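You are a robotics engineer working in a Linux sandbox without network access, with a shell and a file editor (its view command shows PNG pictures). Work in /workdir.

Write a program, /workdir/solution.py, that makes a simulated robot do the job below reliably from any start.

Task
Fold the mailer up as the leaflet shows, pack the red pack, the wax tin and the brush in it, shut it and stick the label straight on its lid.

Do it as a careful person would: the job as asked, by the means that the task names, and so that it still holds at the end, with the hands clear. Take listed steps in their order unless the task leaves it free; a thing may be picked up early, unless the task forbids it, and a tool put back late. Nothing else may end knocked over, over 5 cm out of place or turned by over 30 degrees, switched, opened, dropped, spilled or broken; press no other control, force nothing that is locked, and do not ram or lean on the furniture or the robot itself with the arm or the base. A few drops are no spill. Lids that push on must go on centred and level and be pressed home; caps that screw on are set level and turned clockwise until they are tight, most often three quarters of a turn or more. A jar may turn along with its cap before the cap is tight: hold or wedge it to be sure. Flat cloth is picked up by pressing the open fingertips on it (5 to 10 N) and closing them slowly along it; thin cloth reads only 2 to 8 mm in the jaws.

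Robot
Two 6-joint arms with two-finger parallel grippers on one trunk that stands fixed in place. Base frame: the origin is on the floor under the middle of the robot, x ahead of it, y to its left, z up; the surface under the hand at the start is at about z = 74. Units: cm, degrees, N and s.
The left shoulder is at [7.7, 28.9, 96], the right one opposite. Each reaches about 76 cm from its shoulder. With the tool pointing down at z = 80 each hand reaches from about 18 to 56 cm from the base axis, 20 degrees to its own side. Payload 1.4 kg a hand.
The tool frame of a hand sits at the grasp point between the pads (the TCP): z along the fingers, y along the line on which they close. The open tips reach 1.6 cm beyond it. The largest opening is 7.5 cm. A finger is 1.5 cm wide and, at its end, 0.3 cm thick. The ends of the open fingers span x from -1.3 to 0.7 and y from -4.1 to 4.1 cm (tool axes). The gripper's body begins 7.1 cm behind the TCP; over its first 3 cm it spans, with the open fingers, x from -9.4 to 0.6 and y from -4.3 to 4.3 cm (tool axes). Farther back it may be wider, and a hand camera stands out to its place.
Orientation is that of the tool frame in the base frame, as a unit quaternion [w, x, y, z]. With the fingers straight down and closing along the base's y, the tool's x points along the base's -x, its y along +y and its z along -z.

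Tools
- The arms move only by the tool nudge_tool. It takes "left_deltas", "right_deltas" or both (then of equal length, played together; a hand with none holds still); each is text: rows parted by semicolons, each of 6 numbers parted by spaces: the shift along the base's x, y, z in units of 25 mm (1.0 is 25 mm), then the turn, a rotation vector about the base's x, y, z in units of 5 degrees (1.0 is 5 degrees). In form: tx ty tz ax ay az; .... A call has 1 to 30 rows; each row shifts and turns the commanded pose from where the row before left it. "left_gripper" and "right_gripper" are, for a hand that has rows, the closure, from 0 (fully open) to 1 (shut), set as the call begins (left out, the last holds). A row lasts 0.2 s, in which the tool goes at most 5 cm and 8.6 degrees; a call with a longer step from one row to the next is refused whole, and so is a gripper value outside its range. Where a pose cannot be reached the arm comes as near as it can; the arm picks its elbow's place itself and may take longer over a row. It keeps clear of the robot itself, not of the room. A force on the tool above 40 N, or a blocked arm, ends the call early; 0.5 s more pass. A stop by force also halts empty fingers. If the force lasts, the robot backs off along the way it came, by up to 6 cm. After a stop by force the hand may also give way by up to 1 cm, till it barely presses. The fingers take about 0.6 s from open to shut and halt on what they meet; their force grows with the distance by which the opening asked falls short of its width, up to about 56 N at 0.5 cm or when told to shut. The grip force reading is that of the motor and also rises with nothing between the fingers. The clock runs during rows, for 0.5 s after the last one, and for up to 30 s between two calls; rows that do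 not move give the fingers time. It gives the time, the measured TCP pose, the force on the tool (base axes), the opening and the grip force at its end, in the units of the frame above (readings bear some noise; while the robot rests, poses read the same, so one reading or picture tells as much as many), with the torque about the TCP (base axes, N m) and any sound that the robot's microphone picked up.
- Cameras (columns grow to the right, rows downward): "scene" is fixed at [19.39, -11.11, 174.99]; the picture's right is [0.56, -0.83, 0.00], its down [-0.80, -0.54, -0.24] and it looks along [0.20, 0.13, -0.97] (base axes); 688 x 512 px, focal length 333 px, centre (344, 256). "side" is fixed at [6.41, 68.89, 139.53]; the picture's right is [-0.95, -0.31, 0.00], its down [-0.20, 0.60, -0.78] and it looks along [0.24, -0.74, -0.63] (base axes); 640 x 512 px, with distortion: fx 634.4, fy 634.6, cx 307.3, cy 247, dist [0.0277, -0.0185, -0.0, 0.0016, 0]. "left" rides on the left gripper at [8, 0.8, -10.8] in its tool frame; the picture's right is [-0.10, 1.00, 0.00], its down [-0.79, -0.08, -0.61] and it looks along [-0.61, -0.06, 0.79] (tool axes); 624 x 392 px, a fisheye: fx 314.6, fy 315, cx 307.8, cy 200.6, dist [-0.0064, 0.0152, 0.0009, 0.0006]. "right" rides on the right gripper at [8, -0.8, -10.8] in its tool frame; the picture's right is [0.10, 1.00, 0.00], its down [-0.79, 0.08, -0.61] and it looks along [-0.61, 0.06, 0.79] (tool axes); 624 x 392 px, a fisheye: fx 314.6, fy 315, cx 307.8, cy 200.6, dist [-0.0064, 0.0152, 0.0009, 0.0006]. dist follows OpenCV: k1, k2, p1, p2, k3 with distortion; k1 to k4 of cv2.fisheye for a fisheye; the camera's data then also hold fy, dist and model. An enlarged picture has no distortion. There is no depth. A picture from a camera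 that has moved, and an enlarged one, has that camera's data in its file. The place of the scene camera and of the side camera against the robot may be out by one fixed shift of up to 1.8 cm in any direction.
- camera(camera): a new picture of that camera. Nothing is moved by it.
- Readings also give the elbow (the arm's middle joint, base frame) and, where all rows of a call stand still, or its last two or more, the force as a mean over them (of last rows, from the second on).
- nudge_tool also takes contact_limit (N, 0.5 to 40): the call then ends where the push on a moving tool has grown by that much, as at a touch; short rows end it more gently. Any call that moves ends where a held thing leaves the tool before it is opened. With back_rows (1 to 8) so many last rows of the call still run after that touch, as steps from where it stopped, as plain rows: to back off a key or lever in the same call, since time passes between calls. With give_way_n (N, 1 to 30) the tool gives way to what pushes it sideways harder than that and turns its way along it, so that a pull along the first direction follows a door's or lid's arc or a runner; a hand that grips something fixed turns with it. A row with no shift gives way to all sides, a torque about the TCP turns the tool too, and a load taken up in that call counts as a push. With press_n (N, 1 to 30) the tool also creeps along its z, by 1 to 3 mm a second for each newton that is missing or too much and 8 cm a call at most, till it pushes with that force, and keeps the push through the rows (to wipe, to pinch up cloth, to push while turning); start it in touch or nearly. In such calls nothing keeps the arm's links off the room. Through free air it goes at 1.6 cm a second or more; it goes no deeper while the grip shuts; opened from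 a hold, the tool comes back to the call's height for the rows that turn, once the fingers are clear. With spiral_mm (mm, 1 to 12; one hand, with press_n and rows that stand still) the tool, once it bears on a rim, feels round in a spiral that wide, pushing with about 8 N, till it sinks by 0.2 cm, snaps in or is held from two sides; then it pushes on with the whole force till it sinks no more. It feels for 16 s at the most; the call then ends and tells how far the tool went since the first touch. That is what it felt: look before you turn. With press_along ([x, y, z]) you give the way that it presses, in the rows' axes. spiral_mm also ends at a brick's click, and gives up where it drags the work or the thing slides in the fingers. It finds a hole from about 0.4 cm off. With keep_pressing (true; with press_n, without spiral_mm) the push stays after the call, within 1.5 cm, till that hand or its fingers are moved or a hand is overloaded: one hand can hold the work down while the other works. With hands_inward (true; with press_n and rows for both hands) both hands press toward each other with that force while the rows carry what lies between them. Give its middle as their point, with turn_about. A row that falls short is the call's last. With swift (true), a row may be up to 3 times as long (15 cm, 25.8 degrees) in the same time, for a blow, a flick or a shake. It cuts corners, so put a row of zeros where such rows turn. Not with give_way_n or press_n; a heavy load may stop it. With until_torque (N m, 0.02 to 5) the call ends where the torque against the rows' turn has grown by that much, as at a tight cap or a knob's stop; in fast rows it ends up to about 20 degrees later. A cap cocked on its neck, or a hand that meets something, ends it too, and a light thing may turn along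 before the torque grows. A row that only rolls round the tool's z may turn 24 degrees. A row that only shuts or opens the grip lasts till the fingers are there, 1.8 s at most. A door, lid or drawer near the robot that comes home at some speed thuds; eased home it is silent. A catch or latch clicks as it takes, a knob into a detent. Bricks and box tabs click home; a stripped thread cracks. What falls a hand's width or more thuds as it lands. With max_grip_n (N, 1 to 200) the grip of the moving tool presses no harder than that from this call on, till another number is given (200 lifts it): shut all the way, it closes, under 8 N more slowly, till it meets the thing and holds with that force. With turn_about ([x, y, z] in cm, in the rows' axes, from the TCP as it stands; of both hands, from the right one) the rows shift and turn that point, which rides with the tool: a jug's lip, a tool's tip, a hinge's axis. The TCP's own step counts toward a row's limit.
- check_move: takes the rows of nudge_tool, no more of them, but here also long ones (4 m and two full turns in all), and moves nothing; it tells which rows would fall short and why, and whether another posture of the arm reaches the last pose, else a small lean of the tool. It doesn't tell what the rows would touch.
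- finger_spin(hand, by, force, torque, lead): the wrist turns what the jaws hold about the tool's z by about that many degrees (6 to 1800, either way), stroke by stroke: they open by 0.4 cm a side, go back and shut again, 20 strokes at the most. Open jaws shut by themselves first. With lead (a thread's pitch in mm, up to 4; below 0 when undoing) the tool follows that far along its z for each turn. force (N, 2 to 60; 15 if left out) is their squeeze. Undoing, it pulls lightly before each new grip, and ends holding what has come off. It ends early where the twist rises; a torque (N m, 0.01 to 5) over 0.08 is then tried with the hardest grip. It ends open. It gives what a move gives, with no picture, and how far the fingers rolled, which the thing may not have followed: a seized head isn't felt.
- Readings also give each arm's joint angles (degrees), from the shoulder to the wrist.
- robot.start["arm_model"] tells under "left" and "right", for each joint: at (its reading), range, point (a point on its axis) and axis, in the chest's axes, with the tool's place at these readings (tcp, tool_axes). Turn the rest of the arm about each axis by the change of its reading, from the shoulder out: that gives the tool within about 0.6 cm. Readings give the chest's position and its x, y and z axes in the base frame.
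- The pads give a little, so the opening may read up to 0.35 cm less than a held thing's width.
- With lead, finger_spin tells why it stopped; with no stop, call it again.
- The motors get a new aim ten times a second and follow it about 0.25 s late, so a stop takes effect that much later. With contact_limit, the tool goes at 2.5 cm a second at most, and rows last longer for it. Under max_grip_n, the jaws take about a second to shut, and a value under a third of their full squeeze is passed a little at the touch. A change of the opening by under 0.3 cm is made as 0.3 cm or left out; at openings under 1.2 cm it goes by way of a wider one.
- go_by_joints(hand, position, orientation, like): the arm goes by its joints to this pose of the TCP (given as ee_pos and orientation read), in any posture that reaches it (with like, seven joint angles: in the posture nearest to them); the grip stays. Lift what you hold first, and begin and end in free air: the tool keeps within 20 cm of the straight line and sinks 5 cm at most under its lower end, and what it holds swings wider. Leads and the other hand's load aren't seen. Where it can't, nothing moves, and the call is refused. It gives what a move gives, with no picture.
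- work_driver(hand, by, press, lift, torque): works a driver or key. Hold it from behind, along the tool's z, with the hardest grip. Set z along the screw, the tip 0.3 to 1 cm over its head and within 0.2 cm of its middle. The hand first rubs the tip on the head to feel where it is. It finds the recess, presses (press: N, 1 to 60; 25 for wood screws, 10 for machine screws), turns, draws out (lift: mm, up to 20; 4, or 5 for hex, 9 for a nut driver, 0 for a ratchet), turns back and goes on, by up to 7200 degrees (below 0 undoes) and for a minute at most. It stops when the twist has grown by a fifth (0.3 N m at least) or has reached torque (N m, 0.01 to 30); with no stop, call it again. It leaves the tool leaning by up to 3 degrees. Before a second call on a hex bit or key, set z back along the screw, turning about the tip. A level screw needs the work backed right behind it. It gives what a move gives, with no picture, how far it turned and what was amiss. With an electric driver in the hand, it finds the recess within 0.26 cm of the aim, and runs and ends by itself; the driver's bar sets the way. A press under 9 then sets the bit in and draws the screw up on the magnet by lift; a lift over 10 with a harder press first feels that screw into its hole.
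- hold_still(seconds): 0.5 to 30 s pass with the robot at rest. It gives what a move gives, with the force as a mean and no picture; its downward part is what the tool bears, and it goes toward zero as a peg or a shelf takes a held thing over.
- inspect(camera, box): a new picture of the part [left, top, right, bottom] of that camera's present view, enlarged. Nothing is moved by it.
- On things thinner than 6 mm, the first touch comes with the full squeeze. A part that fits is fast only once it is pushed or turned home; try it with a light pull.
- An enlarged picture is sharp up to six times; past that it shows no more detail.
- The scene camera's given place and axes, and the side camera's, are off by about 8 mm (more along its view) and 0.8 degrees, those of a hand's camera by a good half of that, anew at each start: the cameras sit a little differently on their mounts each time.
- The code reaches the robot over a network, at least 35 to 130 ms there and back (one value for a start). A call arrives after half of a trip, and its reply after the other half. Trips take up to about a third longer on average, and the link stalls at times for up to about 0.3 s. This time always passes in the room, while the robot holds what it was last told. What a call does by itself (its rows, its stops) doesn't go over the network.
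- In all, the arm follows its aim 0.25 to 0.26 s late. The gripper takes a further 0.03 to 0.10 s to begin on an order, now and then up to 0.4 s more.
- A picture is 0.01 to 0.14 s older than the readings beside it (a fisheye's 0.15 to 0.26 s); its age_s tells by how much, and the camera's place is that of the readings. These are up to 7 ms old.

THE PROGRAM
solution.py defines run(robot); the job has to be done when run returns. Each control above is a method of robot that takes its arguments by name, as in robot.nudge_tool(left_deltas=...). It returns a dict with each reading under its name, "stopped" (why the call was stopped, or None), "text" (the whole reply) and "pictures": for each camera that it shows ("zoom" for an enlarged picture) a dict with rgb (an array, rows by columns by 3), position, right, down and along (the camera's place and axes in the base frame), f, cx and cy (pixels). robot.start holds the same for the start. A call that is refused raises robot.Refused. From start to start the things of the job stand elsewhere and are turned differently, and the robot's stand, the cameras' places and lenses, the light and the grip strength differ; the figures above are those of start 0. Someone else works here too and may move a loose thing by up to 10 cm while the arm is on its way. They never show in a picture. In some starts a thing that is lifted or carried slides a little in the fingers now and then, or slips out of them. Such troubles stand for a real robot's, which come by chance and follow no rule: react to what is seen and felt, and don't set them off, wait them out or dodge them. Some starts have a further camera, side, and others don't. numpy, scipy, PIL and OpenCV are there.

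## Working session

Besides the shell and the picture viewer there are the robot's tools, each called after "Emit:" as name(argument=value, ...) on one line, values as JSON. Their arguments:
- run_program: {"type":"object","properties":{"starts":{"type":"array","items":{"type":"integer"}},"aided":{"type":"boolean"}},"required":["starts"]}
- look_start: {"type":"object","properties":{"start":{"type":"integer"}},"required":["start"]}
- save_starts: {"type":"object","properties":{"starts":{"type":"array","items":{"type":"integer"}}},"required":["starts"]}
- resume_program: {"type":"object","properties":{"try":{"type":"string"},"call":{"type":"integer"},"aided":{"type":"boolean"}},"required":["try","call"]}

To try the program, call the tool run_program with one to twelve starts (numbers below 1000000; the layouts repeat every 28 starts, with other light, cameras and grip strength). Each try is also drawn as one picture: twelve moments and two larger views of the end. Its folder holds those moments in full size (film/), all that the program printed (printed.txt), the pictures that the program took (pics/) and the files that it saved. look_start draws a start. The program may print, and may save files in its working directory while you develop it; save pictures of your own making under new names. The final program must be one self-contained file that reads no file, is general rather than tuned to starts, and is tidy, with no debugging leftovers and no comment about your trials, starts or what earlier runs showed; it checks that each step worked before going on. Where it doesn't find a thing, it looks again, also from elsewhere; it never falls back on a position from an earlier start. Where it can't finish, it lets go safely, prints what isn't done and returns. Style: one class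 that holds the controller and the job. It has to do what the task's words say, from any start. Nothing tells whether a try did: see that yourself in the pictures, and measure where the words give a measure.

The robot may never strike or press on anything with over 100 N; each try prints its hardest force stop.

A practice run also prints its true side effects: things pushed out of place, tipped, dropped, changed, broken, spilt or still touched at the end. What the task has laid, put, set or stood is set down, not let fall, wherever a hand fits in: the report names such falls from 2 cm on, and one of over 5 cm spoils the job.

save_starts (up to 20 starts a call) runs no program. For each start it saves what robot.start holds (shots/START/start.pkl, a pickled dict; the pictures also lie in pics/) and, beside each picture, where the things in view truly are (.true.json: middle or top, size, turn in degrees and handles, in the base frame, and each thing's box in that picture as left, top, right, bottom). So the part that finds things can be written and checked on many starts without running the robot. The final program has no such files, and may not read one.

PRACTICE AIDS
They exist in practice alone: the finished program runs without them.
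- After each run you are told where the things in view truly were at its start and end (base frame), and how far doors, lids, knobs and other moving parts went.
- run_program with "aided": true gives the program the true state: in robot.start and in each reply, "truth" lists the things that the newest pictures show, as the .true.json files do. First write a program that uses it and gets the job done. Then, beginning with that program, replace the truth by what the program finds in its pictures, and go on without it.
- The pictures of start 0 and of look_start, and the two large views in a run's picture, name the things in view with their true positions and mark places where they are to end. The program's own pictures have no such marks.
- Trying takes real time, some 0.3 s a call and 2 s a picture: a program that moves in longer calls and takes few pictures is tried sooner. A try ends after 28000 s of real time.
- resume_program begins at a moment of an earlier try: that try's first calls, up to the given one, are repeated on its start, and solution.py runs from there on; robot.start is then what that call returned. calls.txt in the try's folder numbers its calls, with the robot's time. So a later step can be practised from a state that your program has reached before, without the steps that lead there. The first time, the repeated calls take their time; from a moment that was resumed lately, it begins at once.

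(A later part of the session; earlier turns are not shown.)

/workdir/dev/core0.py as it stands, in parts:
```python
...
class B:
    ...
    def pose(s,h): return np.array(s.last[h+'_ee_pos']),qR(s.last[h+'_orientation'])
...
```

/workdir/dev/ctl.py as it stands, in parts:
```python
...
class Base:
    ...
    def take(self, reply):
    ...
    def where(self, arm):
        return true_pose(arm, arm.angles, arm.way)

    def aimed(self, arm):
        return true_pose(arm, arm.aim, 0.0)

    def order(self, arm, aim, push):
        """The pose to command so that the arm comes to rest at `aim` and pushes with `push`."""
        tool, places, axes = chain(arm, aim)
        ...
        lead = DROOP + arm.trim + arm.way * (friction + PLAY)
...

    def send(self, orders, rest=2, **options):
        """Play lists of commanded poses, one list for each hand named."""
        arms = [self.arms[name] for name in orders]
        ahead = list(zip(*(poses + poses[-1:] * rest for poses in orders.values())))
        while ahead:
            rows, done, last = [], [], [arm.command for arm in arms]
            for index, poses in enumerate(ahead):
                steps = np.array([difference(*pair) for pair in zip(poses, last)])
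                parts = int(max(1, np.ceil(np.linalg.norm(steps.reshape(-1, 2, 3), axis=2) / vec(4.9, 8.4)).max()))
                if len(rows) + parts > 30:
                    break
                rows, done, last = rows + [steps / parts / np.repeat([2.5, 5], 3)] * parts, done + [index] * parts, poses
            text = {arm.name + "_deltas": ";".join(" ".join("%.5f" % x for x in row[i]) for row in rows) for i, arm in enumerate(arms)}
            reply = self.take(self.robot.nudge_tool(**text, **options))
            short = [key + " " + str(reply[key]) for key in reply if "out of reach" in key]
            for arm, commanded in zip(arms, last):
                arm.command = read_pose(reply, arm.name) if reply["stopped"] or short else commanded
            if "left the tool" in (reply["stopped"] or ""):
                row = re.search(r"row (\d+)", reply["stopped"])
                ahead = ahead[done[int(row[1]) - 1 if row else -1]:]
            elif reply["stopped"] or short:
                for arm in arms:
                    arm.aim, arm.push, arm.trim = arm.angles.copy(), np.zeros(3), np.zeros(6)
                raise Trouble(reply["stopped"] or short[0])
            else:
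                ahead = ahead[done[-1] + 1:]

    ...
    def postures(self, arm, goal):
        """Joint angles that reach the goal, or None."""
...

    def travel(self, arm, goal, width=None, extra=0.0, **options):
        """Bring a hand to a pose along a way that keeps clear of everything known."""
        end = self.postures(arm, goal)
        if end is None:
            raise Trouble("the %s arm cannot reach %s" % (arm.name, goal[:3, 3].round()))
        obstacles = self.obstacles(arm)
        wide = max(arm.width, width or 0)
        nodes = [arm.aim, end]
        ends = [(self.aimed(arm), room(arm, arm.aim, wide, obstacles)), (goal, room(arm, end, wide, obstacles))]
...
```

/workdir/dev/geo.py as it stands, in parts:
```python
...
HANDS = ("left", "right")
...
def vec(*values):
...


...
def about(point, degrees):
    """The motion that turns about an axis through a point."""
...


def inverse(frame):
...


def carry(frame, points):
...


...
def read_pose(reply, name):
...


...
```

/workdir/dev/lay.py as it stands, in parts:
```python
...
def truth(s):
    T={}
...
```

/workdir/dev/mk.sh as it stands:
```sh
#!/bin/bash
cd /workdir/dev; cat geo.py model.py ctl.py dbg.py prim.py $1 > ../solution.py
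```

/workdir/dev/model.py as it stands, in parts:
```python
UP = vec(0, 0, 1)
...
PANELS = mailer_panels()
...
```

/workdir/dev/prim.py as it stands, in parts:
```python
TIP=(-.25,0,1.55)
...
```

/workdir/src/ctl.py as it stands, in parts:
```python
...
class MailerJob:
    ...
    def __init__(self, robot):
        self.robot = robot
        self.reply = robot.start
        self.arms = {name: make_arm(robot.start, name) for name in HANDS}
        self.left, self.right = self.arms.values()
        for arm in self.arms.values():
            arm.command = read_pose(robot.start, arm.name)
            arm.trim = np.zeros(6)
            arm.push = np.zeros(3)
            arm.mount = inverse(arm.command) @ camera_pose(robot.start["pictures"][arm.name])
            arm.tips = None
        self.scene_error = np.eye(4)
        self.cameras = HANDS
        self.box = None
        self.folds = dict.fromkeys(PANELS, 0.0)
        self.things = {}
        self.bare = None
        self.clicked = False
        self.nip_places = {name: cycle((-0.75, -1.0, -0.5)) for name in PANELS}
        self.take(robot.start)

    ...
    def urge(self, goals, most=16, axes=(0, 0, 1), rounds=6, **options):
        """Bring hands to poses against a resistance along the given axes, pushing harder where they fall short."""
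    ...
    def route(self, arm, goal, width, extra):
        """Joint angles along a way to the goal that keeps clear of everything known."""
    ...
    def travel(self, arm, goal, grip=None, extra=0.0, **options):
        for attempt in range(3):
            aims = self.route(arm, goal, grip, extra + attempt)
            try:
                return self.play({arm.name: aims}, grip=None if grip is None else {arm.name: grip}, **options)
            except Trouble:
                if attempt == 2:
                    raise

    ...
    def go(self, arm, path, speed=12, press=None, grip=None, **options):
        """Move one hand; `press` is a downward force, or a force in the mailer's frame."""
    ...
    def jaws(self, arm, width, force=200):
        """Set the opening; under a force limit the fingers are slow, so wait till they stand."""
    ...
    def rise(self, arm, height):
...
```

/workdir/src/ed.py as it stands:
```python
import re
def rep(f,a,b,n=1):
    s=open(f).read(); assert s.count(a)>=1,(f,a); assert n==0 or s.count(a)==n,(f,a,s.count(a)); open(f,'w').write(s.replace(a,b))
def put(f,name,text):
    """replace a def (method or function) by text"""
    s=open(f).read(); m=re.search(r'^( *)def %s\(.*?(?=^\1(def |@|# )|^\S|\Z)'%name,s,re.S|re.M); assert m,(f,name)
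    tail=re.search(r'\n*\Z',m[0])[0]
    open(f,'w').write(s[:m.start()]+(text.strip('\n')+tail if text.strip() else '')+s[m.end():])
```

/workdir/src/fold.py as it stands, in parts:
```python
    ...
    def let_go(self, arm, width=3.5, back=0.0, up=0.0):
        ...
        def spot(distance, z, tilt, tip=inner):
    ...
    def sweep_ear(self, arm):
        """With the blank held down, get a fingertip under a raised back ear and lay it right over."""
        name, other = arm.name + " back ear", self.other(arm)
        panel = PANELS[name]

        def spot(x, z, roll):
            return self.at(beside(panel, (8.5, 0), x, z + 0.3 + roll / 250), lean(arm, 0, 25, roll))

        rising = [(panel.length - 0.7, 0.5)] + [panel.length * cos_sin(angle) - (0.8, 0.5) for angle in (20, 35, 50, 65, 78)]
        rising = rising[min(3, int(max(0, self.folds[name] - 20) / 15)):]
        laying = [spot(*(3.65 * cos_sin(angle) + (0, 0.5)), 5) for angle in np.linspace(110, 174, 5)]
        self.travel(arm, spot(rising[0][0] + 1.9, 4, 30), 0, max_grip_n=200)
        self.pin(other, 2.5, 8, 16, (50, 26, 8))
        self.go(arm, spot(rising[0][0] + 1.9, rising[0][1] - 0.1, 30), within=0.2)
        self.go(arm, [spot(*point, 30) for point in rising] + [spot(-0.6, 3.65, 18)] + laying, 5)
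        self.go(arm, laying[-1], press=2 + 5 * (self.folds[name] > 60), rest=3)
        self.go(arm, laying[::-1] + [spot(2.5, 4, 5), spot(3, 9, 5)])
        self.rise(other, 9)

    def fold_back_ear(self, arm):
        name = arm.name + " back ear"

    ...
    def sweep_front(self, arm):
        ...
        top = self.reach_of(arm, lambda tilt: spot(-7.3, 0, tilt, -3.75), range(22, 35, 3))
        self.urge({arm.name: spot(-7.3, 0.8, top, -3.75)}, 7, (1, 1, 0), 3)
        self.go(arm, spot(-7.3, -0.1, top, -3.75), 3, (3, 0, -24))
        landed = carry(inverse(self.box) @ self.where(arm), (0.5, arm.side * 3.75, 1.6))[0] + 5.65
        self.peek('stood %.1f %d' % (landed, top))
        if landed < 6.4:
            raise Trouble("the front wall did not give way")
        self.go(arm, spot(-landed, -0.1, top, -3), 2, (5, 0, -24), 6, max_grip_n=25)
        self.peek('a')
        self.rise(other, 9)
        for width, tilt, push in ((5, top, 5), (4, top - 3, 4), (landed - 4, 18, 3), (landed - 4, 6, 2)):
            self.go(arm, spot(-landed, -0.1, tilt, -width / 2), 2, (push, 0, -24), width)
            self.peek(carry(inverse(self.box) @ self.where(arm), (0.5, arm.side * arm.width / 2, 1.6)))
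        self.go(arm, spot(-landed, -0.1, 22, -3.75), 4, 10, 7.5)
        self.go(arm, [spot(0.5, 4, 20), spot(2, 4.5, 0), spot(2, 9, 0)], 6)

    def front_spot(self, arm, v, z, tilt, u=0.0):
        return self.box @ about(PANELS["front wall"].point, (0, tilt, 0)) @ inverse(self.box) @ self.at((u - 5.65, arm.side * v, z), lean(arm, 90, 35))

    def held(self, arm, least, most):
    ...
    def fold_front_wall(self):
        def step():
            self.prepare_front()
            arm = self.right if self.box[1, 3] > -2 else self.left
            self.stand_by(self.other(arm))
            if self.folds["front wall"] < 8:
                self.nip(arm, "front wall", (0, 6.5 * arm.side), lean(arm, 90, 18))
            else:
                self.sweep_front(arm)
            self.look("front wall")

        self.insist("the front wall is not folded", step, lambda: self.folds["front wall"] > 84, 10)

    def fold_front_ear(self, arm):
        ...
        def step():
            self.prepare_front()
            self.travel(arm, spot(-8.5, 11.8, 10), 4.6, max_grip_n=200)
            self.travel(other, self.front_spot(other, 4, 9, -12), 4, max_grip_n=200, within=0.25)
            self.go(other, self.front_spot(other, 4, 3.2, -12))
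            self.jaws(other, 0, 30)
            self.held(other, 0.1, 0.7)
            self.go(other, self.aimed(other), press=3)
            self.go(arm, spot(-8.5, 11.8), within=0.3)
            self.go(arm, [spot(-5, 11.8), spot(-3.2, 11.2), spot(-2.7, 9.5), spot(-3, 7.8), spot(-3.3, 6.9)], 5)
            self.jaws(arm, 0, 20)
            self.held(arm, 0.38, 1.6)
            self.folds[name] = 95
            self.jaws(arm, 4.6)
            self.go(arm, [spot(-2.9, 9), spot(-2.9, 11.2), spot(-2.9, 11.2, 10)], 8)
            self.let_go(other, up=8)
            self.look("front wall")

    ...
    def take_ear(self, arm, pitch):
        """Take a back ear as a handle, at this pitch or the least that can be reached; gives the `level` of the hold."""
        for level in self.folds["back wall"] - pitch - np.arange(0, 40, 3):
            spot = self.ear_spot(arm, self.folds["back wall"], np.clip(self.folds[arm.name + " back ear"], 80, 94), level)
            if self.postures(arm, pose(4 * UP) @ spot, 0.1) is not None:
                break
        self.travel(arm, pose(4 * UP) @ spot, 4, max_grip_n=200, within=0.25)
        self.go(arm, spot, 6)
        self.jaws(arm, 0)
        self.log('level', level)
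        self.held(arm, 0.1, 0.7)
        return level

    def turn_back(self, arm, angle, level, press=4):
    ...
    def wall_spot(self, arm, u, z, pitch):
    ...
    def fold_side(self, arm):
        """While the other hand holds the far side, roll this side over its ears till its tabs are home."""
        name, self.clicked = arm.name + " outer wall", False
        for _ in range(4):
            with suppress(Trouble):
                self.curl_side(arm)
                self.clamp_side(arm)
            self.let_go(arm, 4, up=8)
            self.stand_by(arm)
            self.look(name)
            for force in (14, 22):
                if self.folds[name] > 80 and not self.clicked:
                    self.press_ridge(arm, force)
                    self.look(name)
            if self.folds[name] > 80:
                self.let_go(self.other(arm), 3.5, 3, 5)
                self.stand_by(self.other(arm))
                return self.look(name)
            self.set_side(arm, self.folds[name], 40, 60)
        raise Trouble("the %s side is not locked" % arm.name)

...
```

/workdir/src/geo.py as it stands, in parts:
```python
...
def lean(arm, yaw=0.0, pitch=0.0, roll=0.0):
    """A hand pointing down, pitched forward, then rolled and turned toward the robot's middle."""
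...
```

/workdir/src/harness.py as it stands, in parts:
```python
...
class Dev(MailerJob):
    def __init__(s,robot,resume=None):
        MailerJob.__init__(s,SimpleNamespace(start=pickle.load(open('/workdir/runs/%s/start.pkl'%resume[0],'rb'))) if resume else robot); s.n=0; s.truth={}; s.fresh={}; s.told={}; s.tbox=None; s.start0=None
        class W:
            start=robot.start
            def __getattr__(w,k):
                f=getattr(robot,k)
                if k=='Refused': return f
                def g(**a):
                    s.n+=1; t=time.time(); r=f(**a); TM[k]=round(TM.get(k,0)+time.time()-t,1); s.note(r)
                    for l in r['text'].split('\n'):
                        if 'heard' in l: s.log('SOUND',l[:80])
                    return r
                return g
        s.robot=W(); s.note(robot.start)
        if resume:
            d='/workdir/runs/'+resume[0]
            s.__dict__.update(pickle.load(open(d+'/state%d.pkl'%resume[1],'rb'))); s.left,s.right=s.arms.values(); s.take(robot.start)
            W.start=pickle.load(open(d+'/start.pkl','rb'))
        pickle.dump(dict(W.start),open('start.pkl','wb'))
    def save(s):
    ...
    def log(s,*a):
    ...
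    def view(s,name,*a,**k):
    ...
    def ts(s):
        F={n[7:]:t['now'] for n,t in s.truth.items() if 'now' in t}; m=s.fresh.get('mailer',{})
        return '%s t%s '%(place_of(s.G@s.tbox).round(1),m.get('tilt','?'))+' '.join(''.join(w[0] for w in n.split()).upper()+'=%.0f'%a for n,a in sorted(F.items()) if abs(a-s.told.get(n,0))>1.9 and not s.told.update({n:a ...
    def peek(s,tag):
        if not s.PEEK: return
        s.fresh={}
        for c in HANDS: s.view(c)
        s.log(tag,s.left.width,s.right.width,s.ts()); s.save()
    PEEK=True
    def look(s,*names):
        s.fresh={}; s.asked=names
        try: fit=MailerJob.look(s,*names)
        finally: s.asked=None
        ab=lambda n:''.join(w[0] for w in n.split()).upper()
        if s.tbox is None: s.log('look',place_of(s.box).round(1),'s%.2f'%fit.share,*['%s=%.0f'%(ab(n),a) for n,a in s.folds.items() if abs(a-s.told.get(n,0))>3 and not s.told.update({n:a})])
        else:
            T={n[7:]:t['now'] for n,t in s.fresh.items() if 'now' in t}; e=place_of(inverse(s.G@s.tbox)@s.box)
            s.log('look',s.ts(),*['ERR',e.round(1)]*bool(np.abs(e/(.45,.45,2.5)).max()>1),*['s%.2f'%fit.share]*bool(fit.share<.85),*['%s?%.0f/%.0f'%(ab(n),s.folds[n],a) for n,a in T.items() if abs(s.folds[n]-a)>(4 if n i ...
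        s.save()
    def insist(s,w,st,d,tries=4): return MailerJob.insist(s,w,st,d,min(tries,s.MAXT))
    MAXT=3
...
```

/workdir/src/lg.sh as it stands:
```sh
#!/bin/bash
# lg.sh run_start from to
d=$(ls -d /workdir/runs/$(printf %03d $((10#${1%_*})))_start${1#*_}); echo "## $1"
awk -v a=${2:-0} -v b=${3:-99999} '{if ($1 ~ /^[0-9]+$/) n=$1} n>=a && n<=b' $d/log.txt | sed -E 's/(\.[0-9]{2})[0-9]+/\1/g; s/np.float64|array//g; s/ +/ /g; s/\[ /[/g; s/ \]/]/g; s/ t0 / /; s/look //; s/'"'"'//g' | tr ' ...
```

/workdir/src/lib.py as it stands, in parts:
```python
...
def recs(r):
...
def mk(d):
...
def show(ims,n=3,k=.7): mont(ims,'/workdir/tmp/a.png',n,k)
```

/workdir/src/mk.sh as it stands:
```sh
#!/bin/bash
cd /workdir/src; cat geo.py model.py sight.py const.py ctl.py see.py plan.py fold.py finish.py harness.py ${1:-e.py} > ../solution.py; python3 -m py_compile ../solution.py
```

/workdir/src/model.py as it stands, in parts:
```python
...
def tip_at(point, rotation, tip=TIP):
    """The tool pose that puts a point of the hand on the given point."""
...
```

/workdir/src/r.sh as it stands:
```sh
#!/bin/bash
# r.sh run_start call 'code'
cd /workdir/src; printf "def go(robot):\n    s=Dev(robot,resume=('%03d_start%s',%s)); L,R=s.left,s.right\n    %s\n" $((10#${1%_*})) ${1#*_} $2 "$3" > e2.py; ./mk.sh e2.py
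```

Emit:
run_program(starts=[3], aided=true)

```text
start 3: the program ran to its end; ended at 57 s after 27 calls; force stops 0; side effects: none; picture: runs/104_start3/film.png
truly, at the start (base frame, cm): mailer middle [42.1, 8.6, 74.2], turned -94.0 degrees; red pack middle [34.1, -25.9, 74.8], turned -70.0 degrees; mailer inside top [42.5, 8.6, 74.3], turned -94.0 degrees; wax tin middle [60.7, -16.7, 74.8], turned -27.0 degrees; brush middle [45.8, -23.2, 74.9], turned 109.0 degrees; label middle [43.4, 37.8, 81.5], turned -65.0 degrees; mailer front wall middle [33.3, 9.3, 74.2], turned to 0.0 degrees (shut 90.0, open 0.0); mailer left front ear middle [34.3, 21.2, 74.2], turned to -0.0 degrees (shut 90.0, open 0.0); mailer right inner wall middle [40.6, -11.2, 74.2], turned to 0.0 degrees (shut 90.0, open 0.0); mailer right front ear middle [32.5, -2.7, 74.2], turned to -0.0 degrees (shut 90.0, open 0.0); mailer right wall top middle [40.8, -7.8, 74.2], turned to 0.0 degrees (shut 90.0, open 0.0); mailer right outer wall middle [41.1, -4.3, 74.2], turned to -0.0 degrees (shut 90.0, open 0.0); mailer left outer wall middle [43.1, 21.6, 74.2], turned to -0.0 degrees (shut 90.0, open 0.0); mailer left wall top middle [43.3, 25.1, 74.2], turned to 0.0 degrees (shut 90.0, open 0.0); mailer left inner wall middle [43.6, 28.5, 74.2], turned to 0.0 degrees (shut 90.0, open 0.0); mailer right back ear middle [49.8, -4.0, 74.1], turned to 0.0 degrees (shut 90.0, open 0.0)
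truly, at the end (base frame, cm): mailer middle [42.1, 8.6, 74.2], turned -94.0 degrees; red pack middle [34.1, -25.9, 74.8], turned -70.0 degrees; mailer inside top [42.5, 8.6, 74.3], turned -94.0 degrees; wax tin middle [60.7, -16.7, 74.8], turned -27.0 degrees; brush middle [45.8, -23.2, 74.9], turned 109.0 degrees; label middle [43.4, 37.8, 81.5], turned -65.0 degrees; mailer right inner wall middle [40.6, -11.2, 74.2], turned to 0.0 degrees (shut 90.0, open 0.0); mailer right wall top middle [40.8, -7.8, 74.2], turned to 0.0 degrees (shut 90.0, open 0.0); mailer right outer wall middle [41.1, -4.3, 74.2], turned to -0.0 degrees (shut 90.0, open 0.0); mailer front wall middle [33.3, 9.3, 74.2], turned to 0.0 degrees (shut 90.0, open 0.0); mailer right front ear middle [32.5, -2.7, 74.2], turned to -0.0 degrees (shut 90.0, open 0.0); mailer left front ear middle [34.3, 21.2, 74.2], turned to -0.0 degrees (shut 90.0, open 0.0); mailer right back ear middle [49.8, -4.0, 74.1], turned to 0.0 degrees (shut 90.0, open 0.0); mailer left outer wall middle [43.1, 21.6, 74.2], turned to -0.0 degrees (shut 90.0, open 0.0); mailer left wall top middle [43.3, 25.1, 74.2], turned to 0.0 degrees (shut 90.0, open 0.0); mailer left inner wall middle [43.6, 28.5, 74.2], turned to 0.0 degrees (shut 90.0, open 0.0)
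truly, parts that move: mailer front wall turns from 90 (shut) to 0 (open) degrees: 0 at the start, 0 to 0 on the way, 0 at the end; mailer left front ear turns from 90 (shut) to 0 (open) degrees: -0 at the start, -0 to -0 on the way, -0 at the end; mailer right inner wall turns from 90 (shut) to 0 (open) degrees: 0 at the start, 0 to 0 on the way, 0 at the end; mailer right front ear turns from 90 (shut) to 0 (open) degrees: -0 at the start, -0 to -0 on the way, -0 at the end; mailer right wall top turns from 90 (shut) to 0 (open) degrees: 0 at the start, 0 to 0 on the way, 0 at the end; mailer right outer wall turns from 90 (shut) to 0 (open) degrees: -0 at the start, -0 to -0 on the way, -0 at the end; mailer left outer wall turns from 90 (shut) to 0 (open) degrees: -0 at the start, -0 to -0 on the way, -0 at the end; mailer left wall top turns from 90 (shut) to 0 (open) degrees: 0 at the start, 0 to 0 on the way, 0 at the end
{'nudge_tool': 30.2, 'go_by_joints': 1.8, 'tr': 2} 1
```

```bash
cd /workdir/src && ./lg.sh 104_3
```

```text
## 104_3
2 a [0.41 -0.01 0.47 0.01 -0.16 -0.03]|4 b [0.07 -0.3 0.57 -0.19 -0.07 0.03]|5 sync None [0.2 -0.19 0.37 -0.07 -0.15 -0.07] 9.5|7 c [0.16 -0.09 0.25 0.07 -0.31 -0.26]| Trouble right hand out of reach, approached as far as the arm can row 5 (row 5: joint 4 at its end (1 is at send|8 STOP 88.0 32.0 [_run_module_as_main, _run_code, <module>, run]|8 {right hand out of reach, approached as far as the arm can: row 5 (row 5: joint 4 at its end (1 is at the shoulder); short by 1.7 cm and 0.0 degrees)}|11 short [0.34 0.6 -0.07 2.31 -1.05 -0.09]|12 sync None [0.31 0.61 -0.15 1.63 -0.95 -0.28] 22.1|14 d [0.32 -0.01 0.35 0.03 -0.04 0.13]|16 spoilt [0.92 -1.79 4.65 -2.37 0.05 0.73]|17 sync None [0.66 -0.28 0.34 -0.59 -0.01 0.24] 31.6|19 e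 [0.09 -0.03 0.16 0.23 -0.19 -0.19]| Trouble stopped in row 13 (right hand): the force on the tool changed by as much as was asked; the commanded send|21 STOP 88.0 74.0 [<module>, run, go, go, move]|24 stop [0.06 -0.09 0.37 0.2 -0.43 -0.21]|25 sync None [0.09 0.04 0.21 0.22 -0.44 -0.33] 52.3|27 f [0.34 -0.15 0.27 0.09 0.07 0.04]|
```

```bash
cd /workdir/src && python3 - <<'E'
from ed import *
rep('ctl.py','''            short = [key + " " + str(reply[key]) for key in reply if "out of reach" in key]
            for arm, commanded in zip(arms, last):
                arm.command = read_pose(reply, arm.name) if reply["stopped"] or short else commanded
''','''            short = [key + " " + str(reply[key]) for key in reply if "out of reach" in key]
            if short: self.log('SHORT', short[0][-90:])
            for arm in arms:
                arm.adrift |= bool(short)
            short = [text for text in short for cm, degrees in re.findall(r"by ([\\d.]+) cm and ([\\d.]+) deg", text)
                     if float(cm) > 1 or float(degrees) > 5]
            for arm, commanded in zip(arms, last):
                arm.command = read_pose(reply, arm.name) if reply["stopped"] or short else commanded
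''')
rep('ctl.py','            arm.tips = None\n','            arm.tips = None\n            arm.adrift = False\n')
rep('ctl.py','''            aims = self.route(arm, goal, grip, extra + attempt)
''','''            if arm.adrift:
                self.anchor(arm)
            aims = self.route(arm, goal, grip, extra + attempt)
''')
rep('ctl.py','''    def travel(self''','''    def anchor(self, arm):
        """Name the commanded pose outright, as it is in doubt after a move that fell short."""
        command = self.order(arm, arm.aim, np.zeros(3))
        x, y, z, w = Rotation.from_matrix(command[:3, :3]).as_quat().tolist()
        with suppress(self.robot.Refused):
            self.take(self.robot.go_by_joints(hand=arm.name, position=command[:3, 3].tolist(), orientation=[w, x, y, z],
                                              like=list(self.reply[arm.name + "_joint angles"])))
            arm.command, arm.adrift = command, False

    def travel(self''')
rep('fold.py','''            if self.postures(arm, pose(4 * UP) @ spot, 0.1) is not None:
                break''','''            angles = self.postures(arm, pose(4 * UP) @ spot, 0.1)
            if angles is not None and angles[2] > 35:
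                break''')
rep('fold.py','''        self.peek('a')
        self.rise(other, 9)
        for width, tilt, push in ((5, top, 5), (4, top - 3, 4), (landed - 4, 18, 3), (landed - 4, 6, 2)):
            self.go(arm, spot(-landed, -0.1, tilt, -width / 2), 2, (push, 0, -24), width)
            self.peek(carry(inverse(self.box) @ self.where(arm), (0.5, arm.side * arm.width / 2, 1.6)))
''','''        self.rise(other, 9)
        for width in (5, landed - 3.6):
            self.go(arm, spot(-landed, -0.1, top - 2, -width / 2), 2, (5, 0, -24), width, rest=4)
''')
rep('fold.py','''self.folds["front wall"] > 84, 10)''','''self.folds["front wall"] > 73, 10)''')
rep('fold.py','''            self.travel(other, self.front_spot(other, 4, 9, -12), 4, max_grip_n=200, within=0.25)
            self.go(other, self.front_spot(other, 4, 3.2, -12))
''','''            self.travel(other, self.front_spot(other, 9, -6), 4, max_grip_n=200, within=0.25)
            self.go(other, self.front_spot(other, 3.2, -6))
''')
rep('fold.py','''            self.let_go(other, up=8)
            self.look("front wall")''','''            self.go(other, self.front_spot(other, 3.2, 5), 4, (1, 0, -5))
            self.let_go(other, up=8)
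            self.look("front wall")''')
put('fold.py','front_spot','''
    def front_spot(self, arm, z, tilt):
        return self.box @ about(PANELS["front wall"].point, (0, tilt, 0)) @ tip_at((-5.65, arm.side * 5.2, z), lean(arm, 90, 35))
''')
rep('fold.py','''        self.jaws(arm, 0)
        self.held(arm, 0.1, 0.7)
        self.go(arm, self.aimed(arm), press=8)
        self.let_go(other, 3.5, 5, 2)
''','''        self.jaws(arm, 0, 6)
        self.peek('light')
        self.urge({arm.name: self.wall_spot(arm, 0.7, 1.0, 38)}, 14)
        self.peek('seated')
        self.jaws(arm, 0)
        self.held(arm, 0.1, 0.7)
        self.go(arm, self.aimed(arm), press=8)
        self.let_go(other, 3.5, 5, 2)
''')
rep('fold.py','''        name, self.clicked = arm.name + " outer wall", False
        for _ in range(4):''','''        name, self.clicked = arm.name + " outer wall", False
        for _ in range(2):''')
rep('harness.py',"s.take(robot.start)\n","s.take(robot.start); [a.__dict__.setdefault('adrift',True) for a in s.arms.values()]\n")
E
./r.sh 103_3 406 's.square_up(L); s.fold_side(R); s.take_side("left side"); s.fold_side(L); s.log("SIDES"); s.save(); s.take_side("lid"); s.let_go(R,3.5,3,5); s.overlook(); s.pack(); s.log("PACKED"); s.save(); s.shut(); s.log("SHUT"); s.save(); s.label()'
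```

```text
(no output)
```

Emit:
resume_program(try="103_start3", call=167, aided=true)

```text
start 3: the program ran to its end; ended at 346 s after 11 calls; force stops 0; side effects: so mailer left inner is still touched; picture: runs/105_start3/film.png
truly, at the start (base frame, cm): mailer middle [42.1, 8.6, 74.2], turned -94.0 degrees; red pack middle [34.1, -25.9, 74.8], turned -70.0 degrees; mailer inside top [42.5, 8.6, 74.3], turned -94.0 degrees; wax tin middle [60.7, -16.7, 74.8], turned -27.0 degrees; brush middle [45.8, -23.2, 74.9], turned 109.0 degrees; label middle [43.4, 37.8, 81.5], turned -65.0 degrees; mailer front wall middle [33.3, 9.3, 74.2], turned to 0.0 degrees (shut 90.0, open 0.0); mailer left front ear middle [34.3, 21.2, 74.2], turned to -0.0 degrees (shut 90.0, open 0.0); mailer right inner wall middle [40.6, -11.2, 74.2], turned to 0.0 degrees (shut 90.0, open 0.0); mailer right front ear middle [32.5, -2.7, 74.2], turned to -0.0 degrees (shut 90.0, open 0.0); mailer right wall top middle [40.8, -7.8, 74.2], turned to 0.0 degrees (shut 90.0, open 0.0); mailer right outer wall middle [41.1, -4.3, 74.2], turned to -0.0 degrees (shut 90.0, open 0.0); mailer left outer wall middle [43.1, 21.6, 74.2], turned to -0.0 degrees (shut 90.0, open 0.0); mailer left wall top middle [43.3, 25.1, 74.2], turned to 0.0 degrees (shut 90.0, open 0.0); mailer left inner wall middle [43.6, 28.5, 74.2], turned to 0.0 degrees (shut 90.0, open 0.0); mailer right back ear middle [49.8, -4.0, 74.1], turned to 0.0 degrees (shut 90.0, open 0.0)
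truly, at the end (base frame, cm): mailer middle [34.7, 1.3, 74.2], turned -89.0 degrees; red pack middle [51.1, -42.2, 74.8], turned -106.0 degrees; mailer inside top [35.1, 1.3, 74.3], turned -89.0 degrees; wax tin middle [60.7, -16.7, 74.8], turned -27.0 degrees; brush middle [52.9, -30.5, 74.9], turned 89.0 degrees; label middle [43.4, 37.8, 81.5], turned -65.0 degrees; mailer left inner wall middle [34.3, 21.2, 74.1], turned to 0.2 degrees (shut 90.0, open 0.0); mailer left wall top middle [34.3, 17.8, 74.1], turned to -0.2 degrees (shut 90.0, open 0.0); mailer right back ear middle [43.6, -10.5, 74.6], turned to 10.8 degrees (shut 90.0, open 0.0); mailer left outer wall middle [34.4, 14.3, 74.2], turned to -0.0 degrees (shut 90.0, open 0.0); mailer right outer wall middle [34.9, -11.7, 74.2], turned to 0.0 degrees (shut 90.0, open 0.0); mailer back wall middle [43.5, 1.5, 74.2], turned to 0.0 degrees (shut 90.0, open 0.0); mailer right lid wing middle [52.4, -9.4, 74.2], turned to 0.1 degrees (shut 90.0, open 0.0); mailer left back ear middle [43.2, 10.8, 76.7], turned to 92.9 degrees (shut 90.0, open 0.0); mailer right wall top middle [35.0, -15.2, 74.2], turned to 0.1 degrees (shut 90.0, open 0.0); mailer left front ear middle [25.8, 13.1, 74.2], turned to 0.0 degrees (shut 90.0, open 0.0)
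truly, parts that move: mailer front wall turns from 90 (shut) to 0 (open) degrees: 0 at the start, 0 to 0 on the way, 0 at the end; mailer left front ear turns from 90 (shut) to 0 (open) degrees: -0 at the start, -0 to -0 on the way, 0 at the end; mailer right inner wall turns from 90 (shut) to 0 (open) degrees: 0 at the start, 0 to 0 on the way, -0 at the end; mailer right front ear turns from 90 (shut) to 0 (open) degrees: -0 at the start, -0 to -0 on the way, 0 at the end; mailer right wall top turns from 90 (shut) to 0 (open) degrees: 0 at the start, 0 to 0.2 on the way, 0.1 at the end; mailer right outer wall turns from 90 (shut) to 0 (open) degrees: -0 at the start, -0 to -0 on the way, 0 at the end; mailer left outer wall turns from 90 (shut) to 0 (open) degrees: -0 at the start, -0 to -0 on the way, -0 at the end; mailer left wall top turns from 90 (shut) to 0 (open) degrees: 0 at the start, -0.2 to 0.2 on the way, -0.2 at the end
FAILED Trouble('the right hand does not hold what it should') [('go', 1915), ('square_up', 1486), ('crease_back', 1466), ('take_ear', 1457), ('held', 1396)]
{'go_by_joints': 1.7, 'nudge_tool': 13.6, 'inspect': 0.6, 'camera': 1.6, 'tr': 1} 2
```

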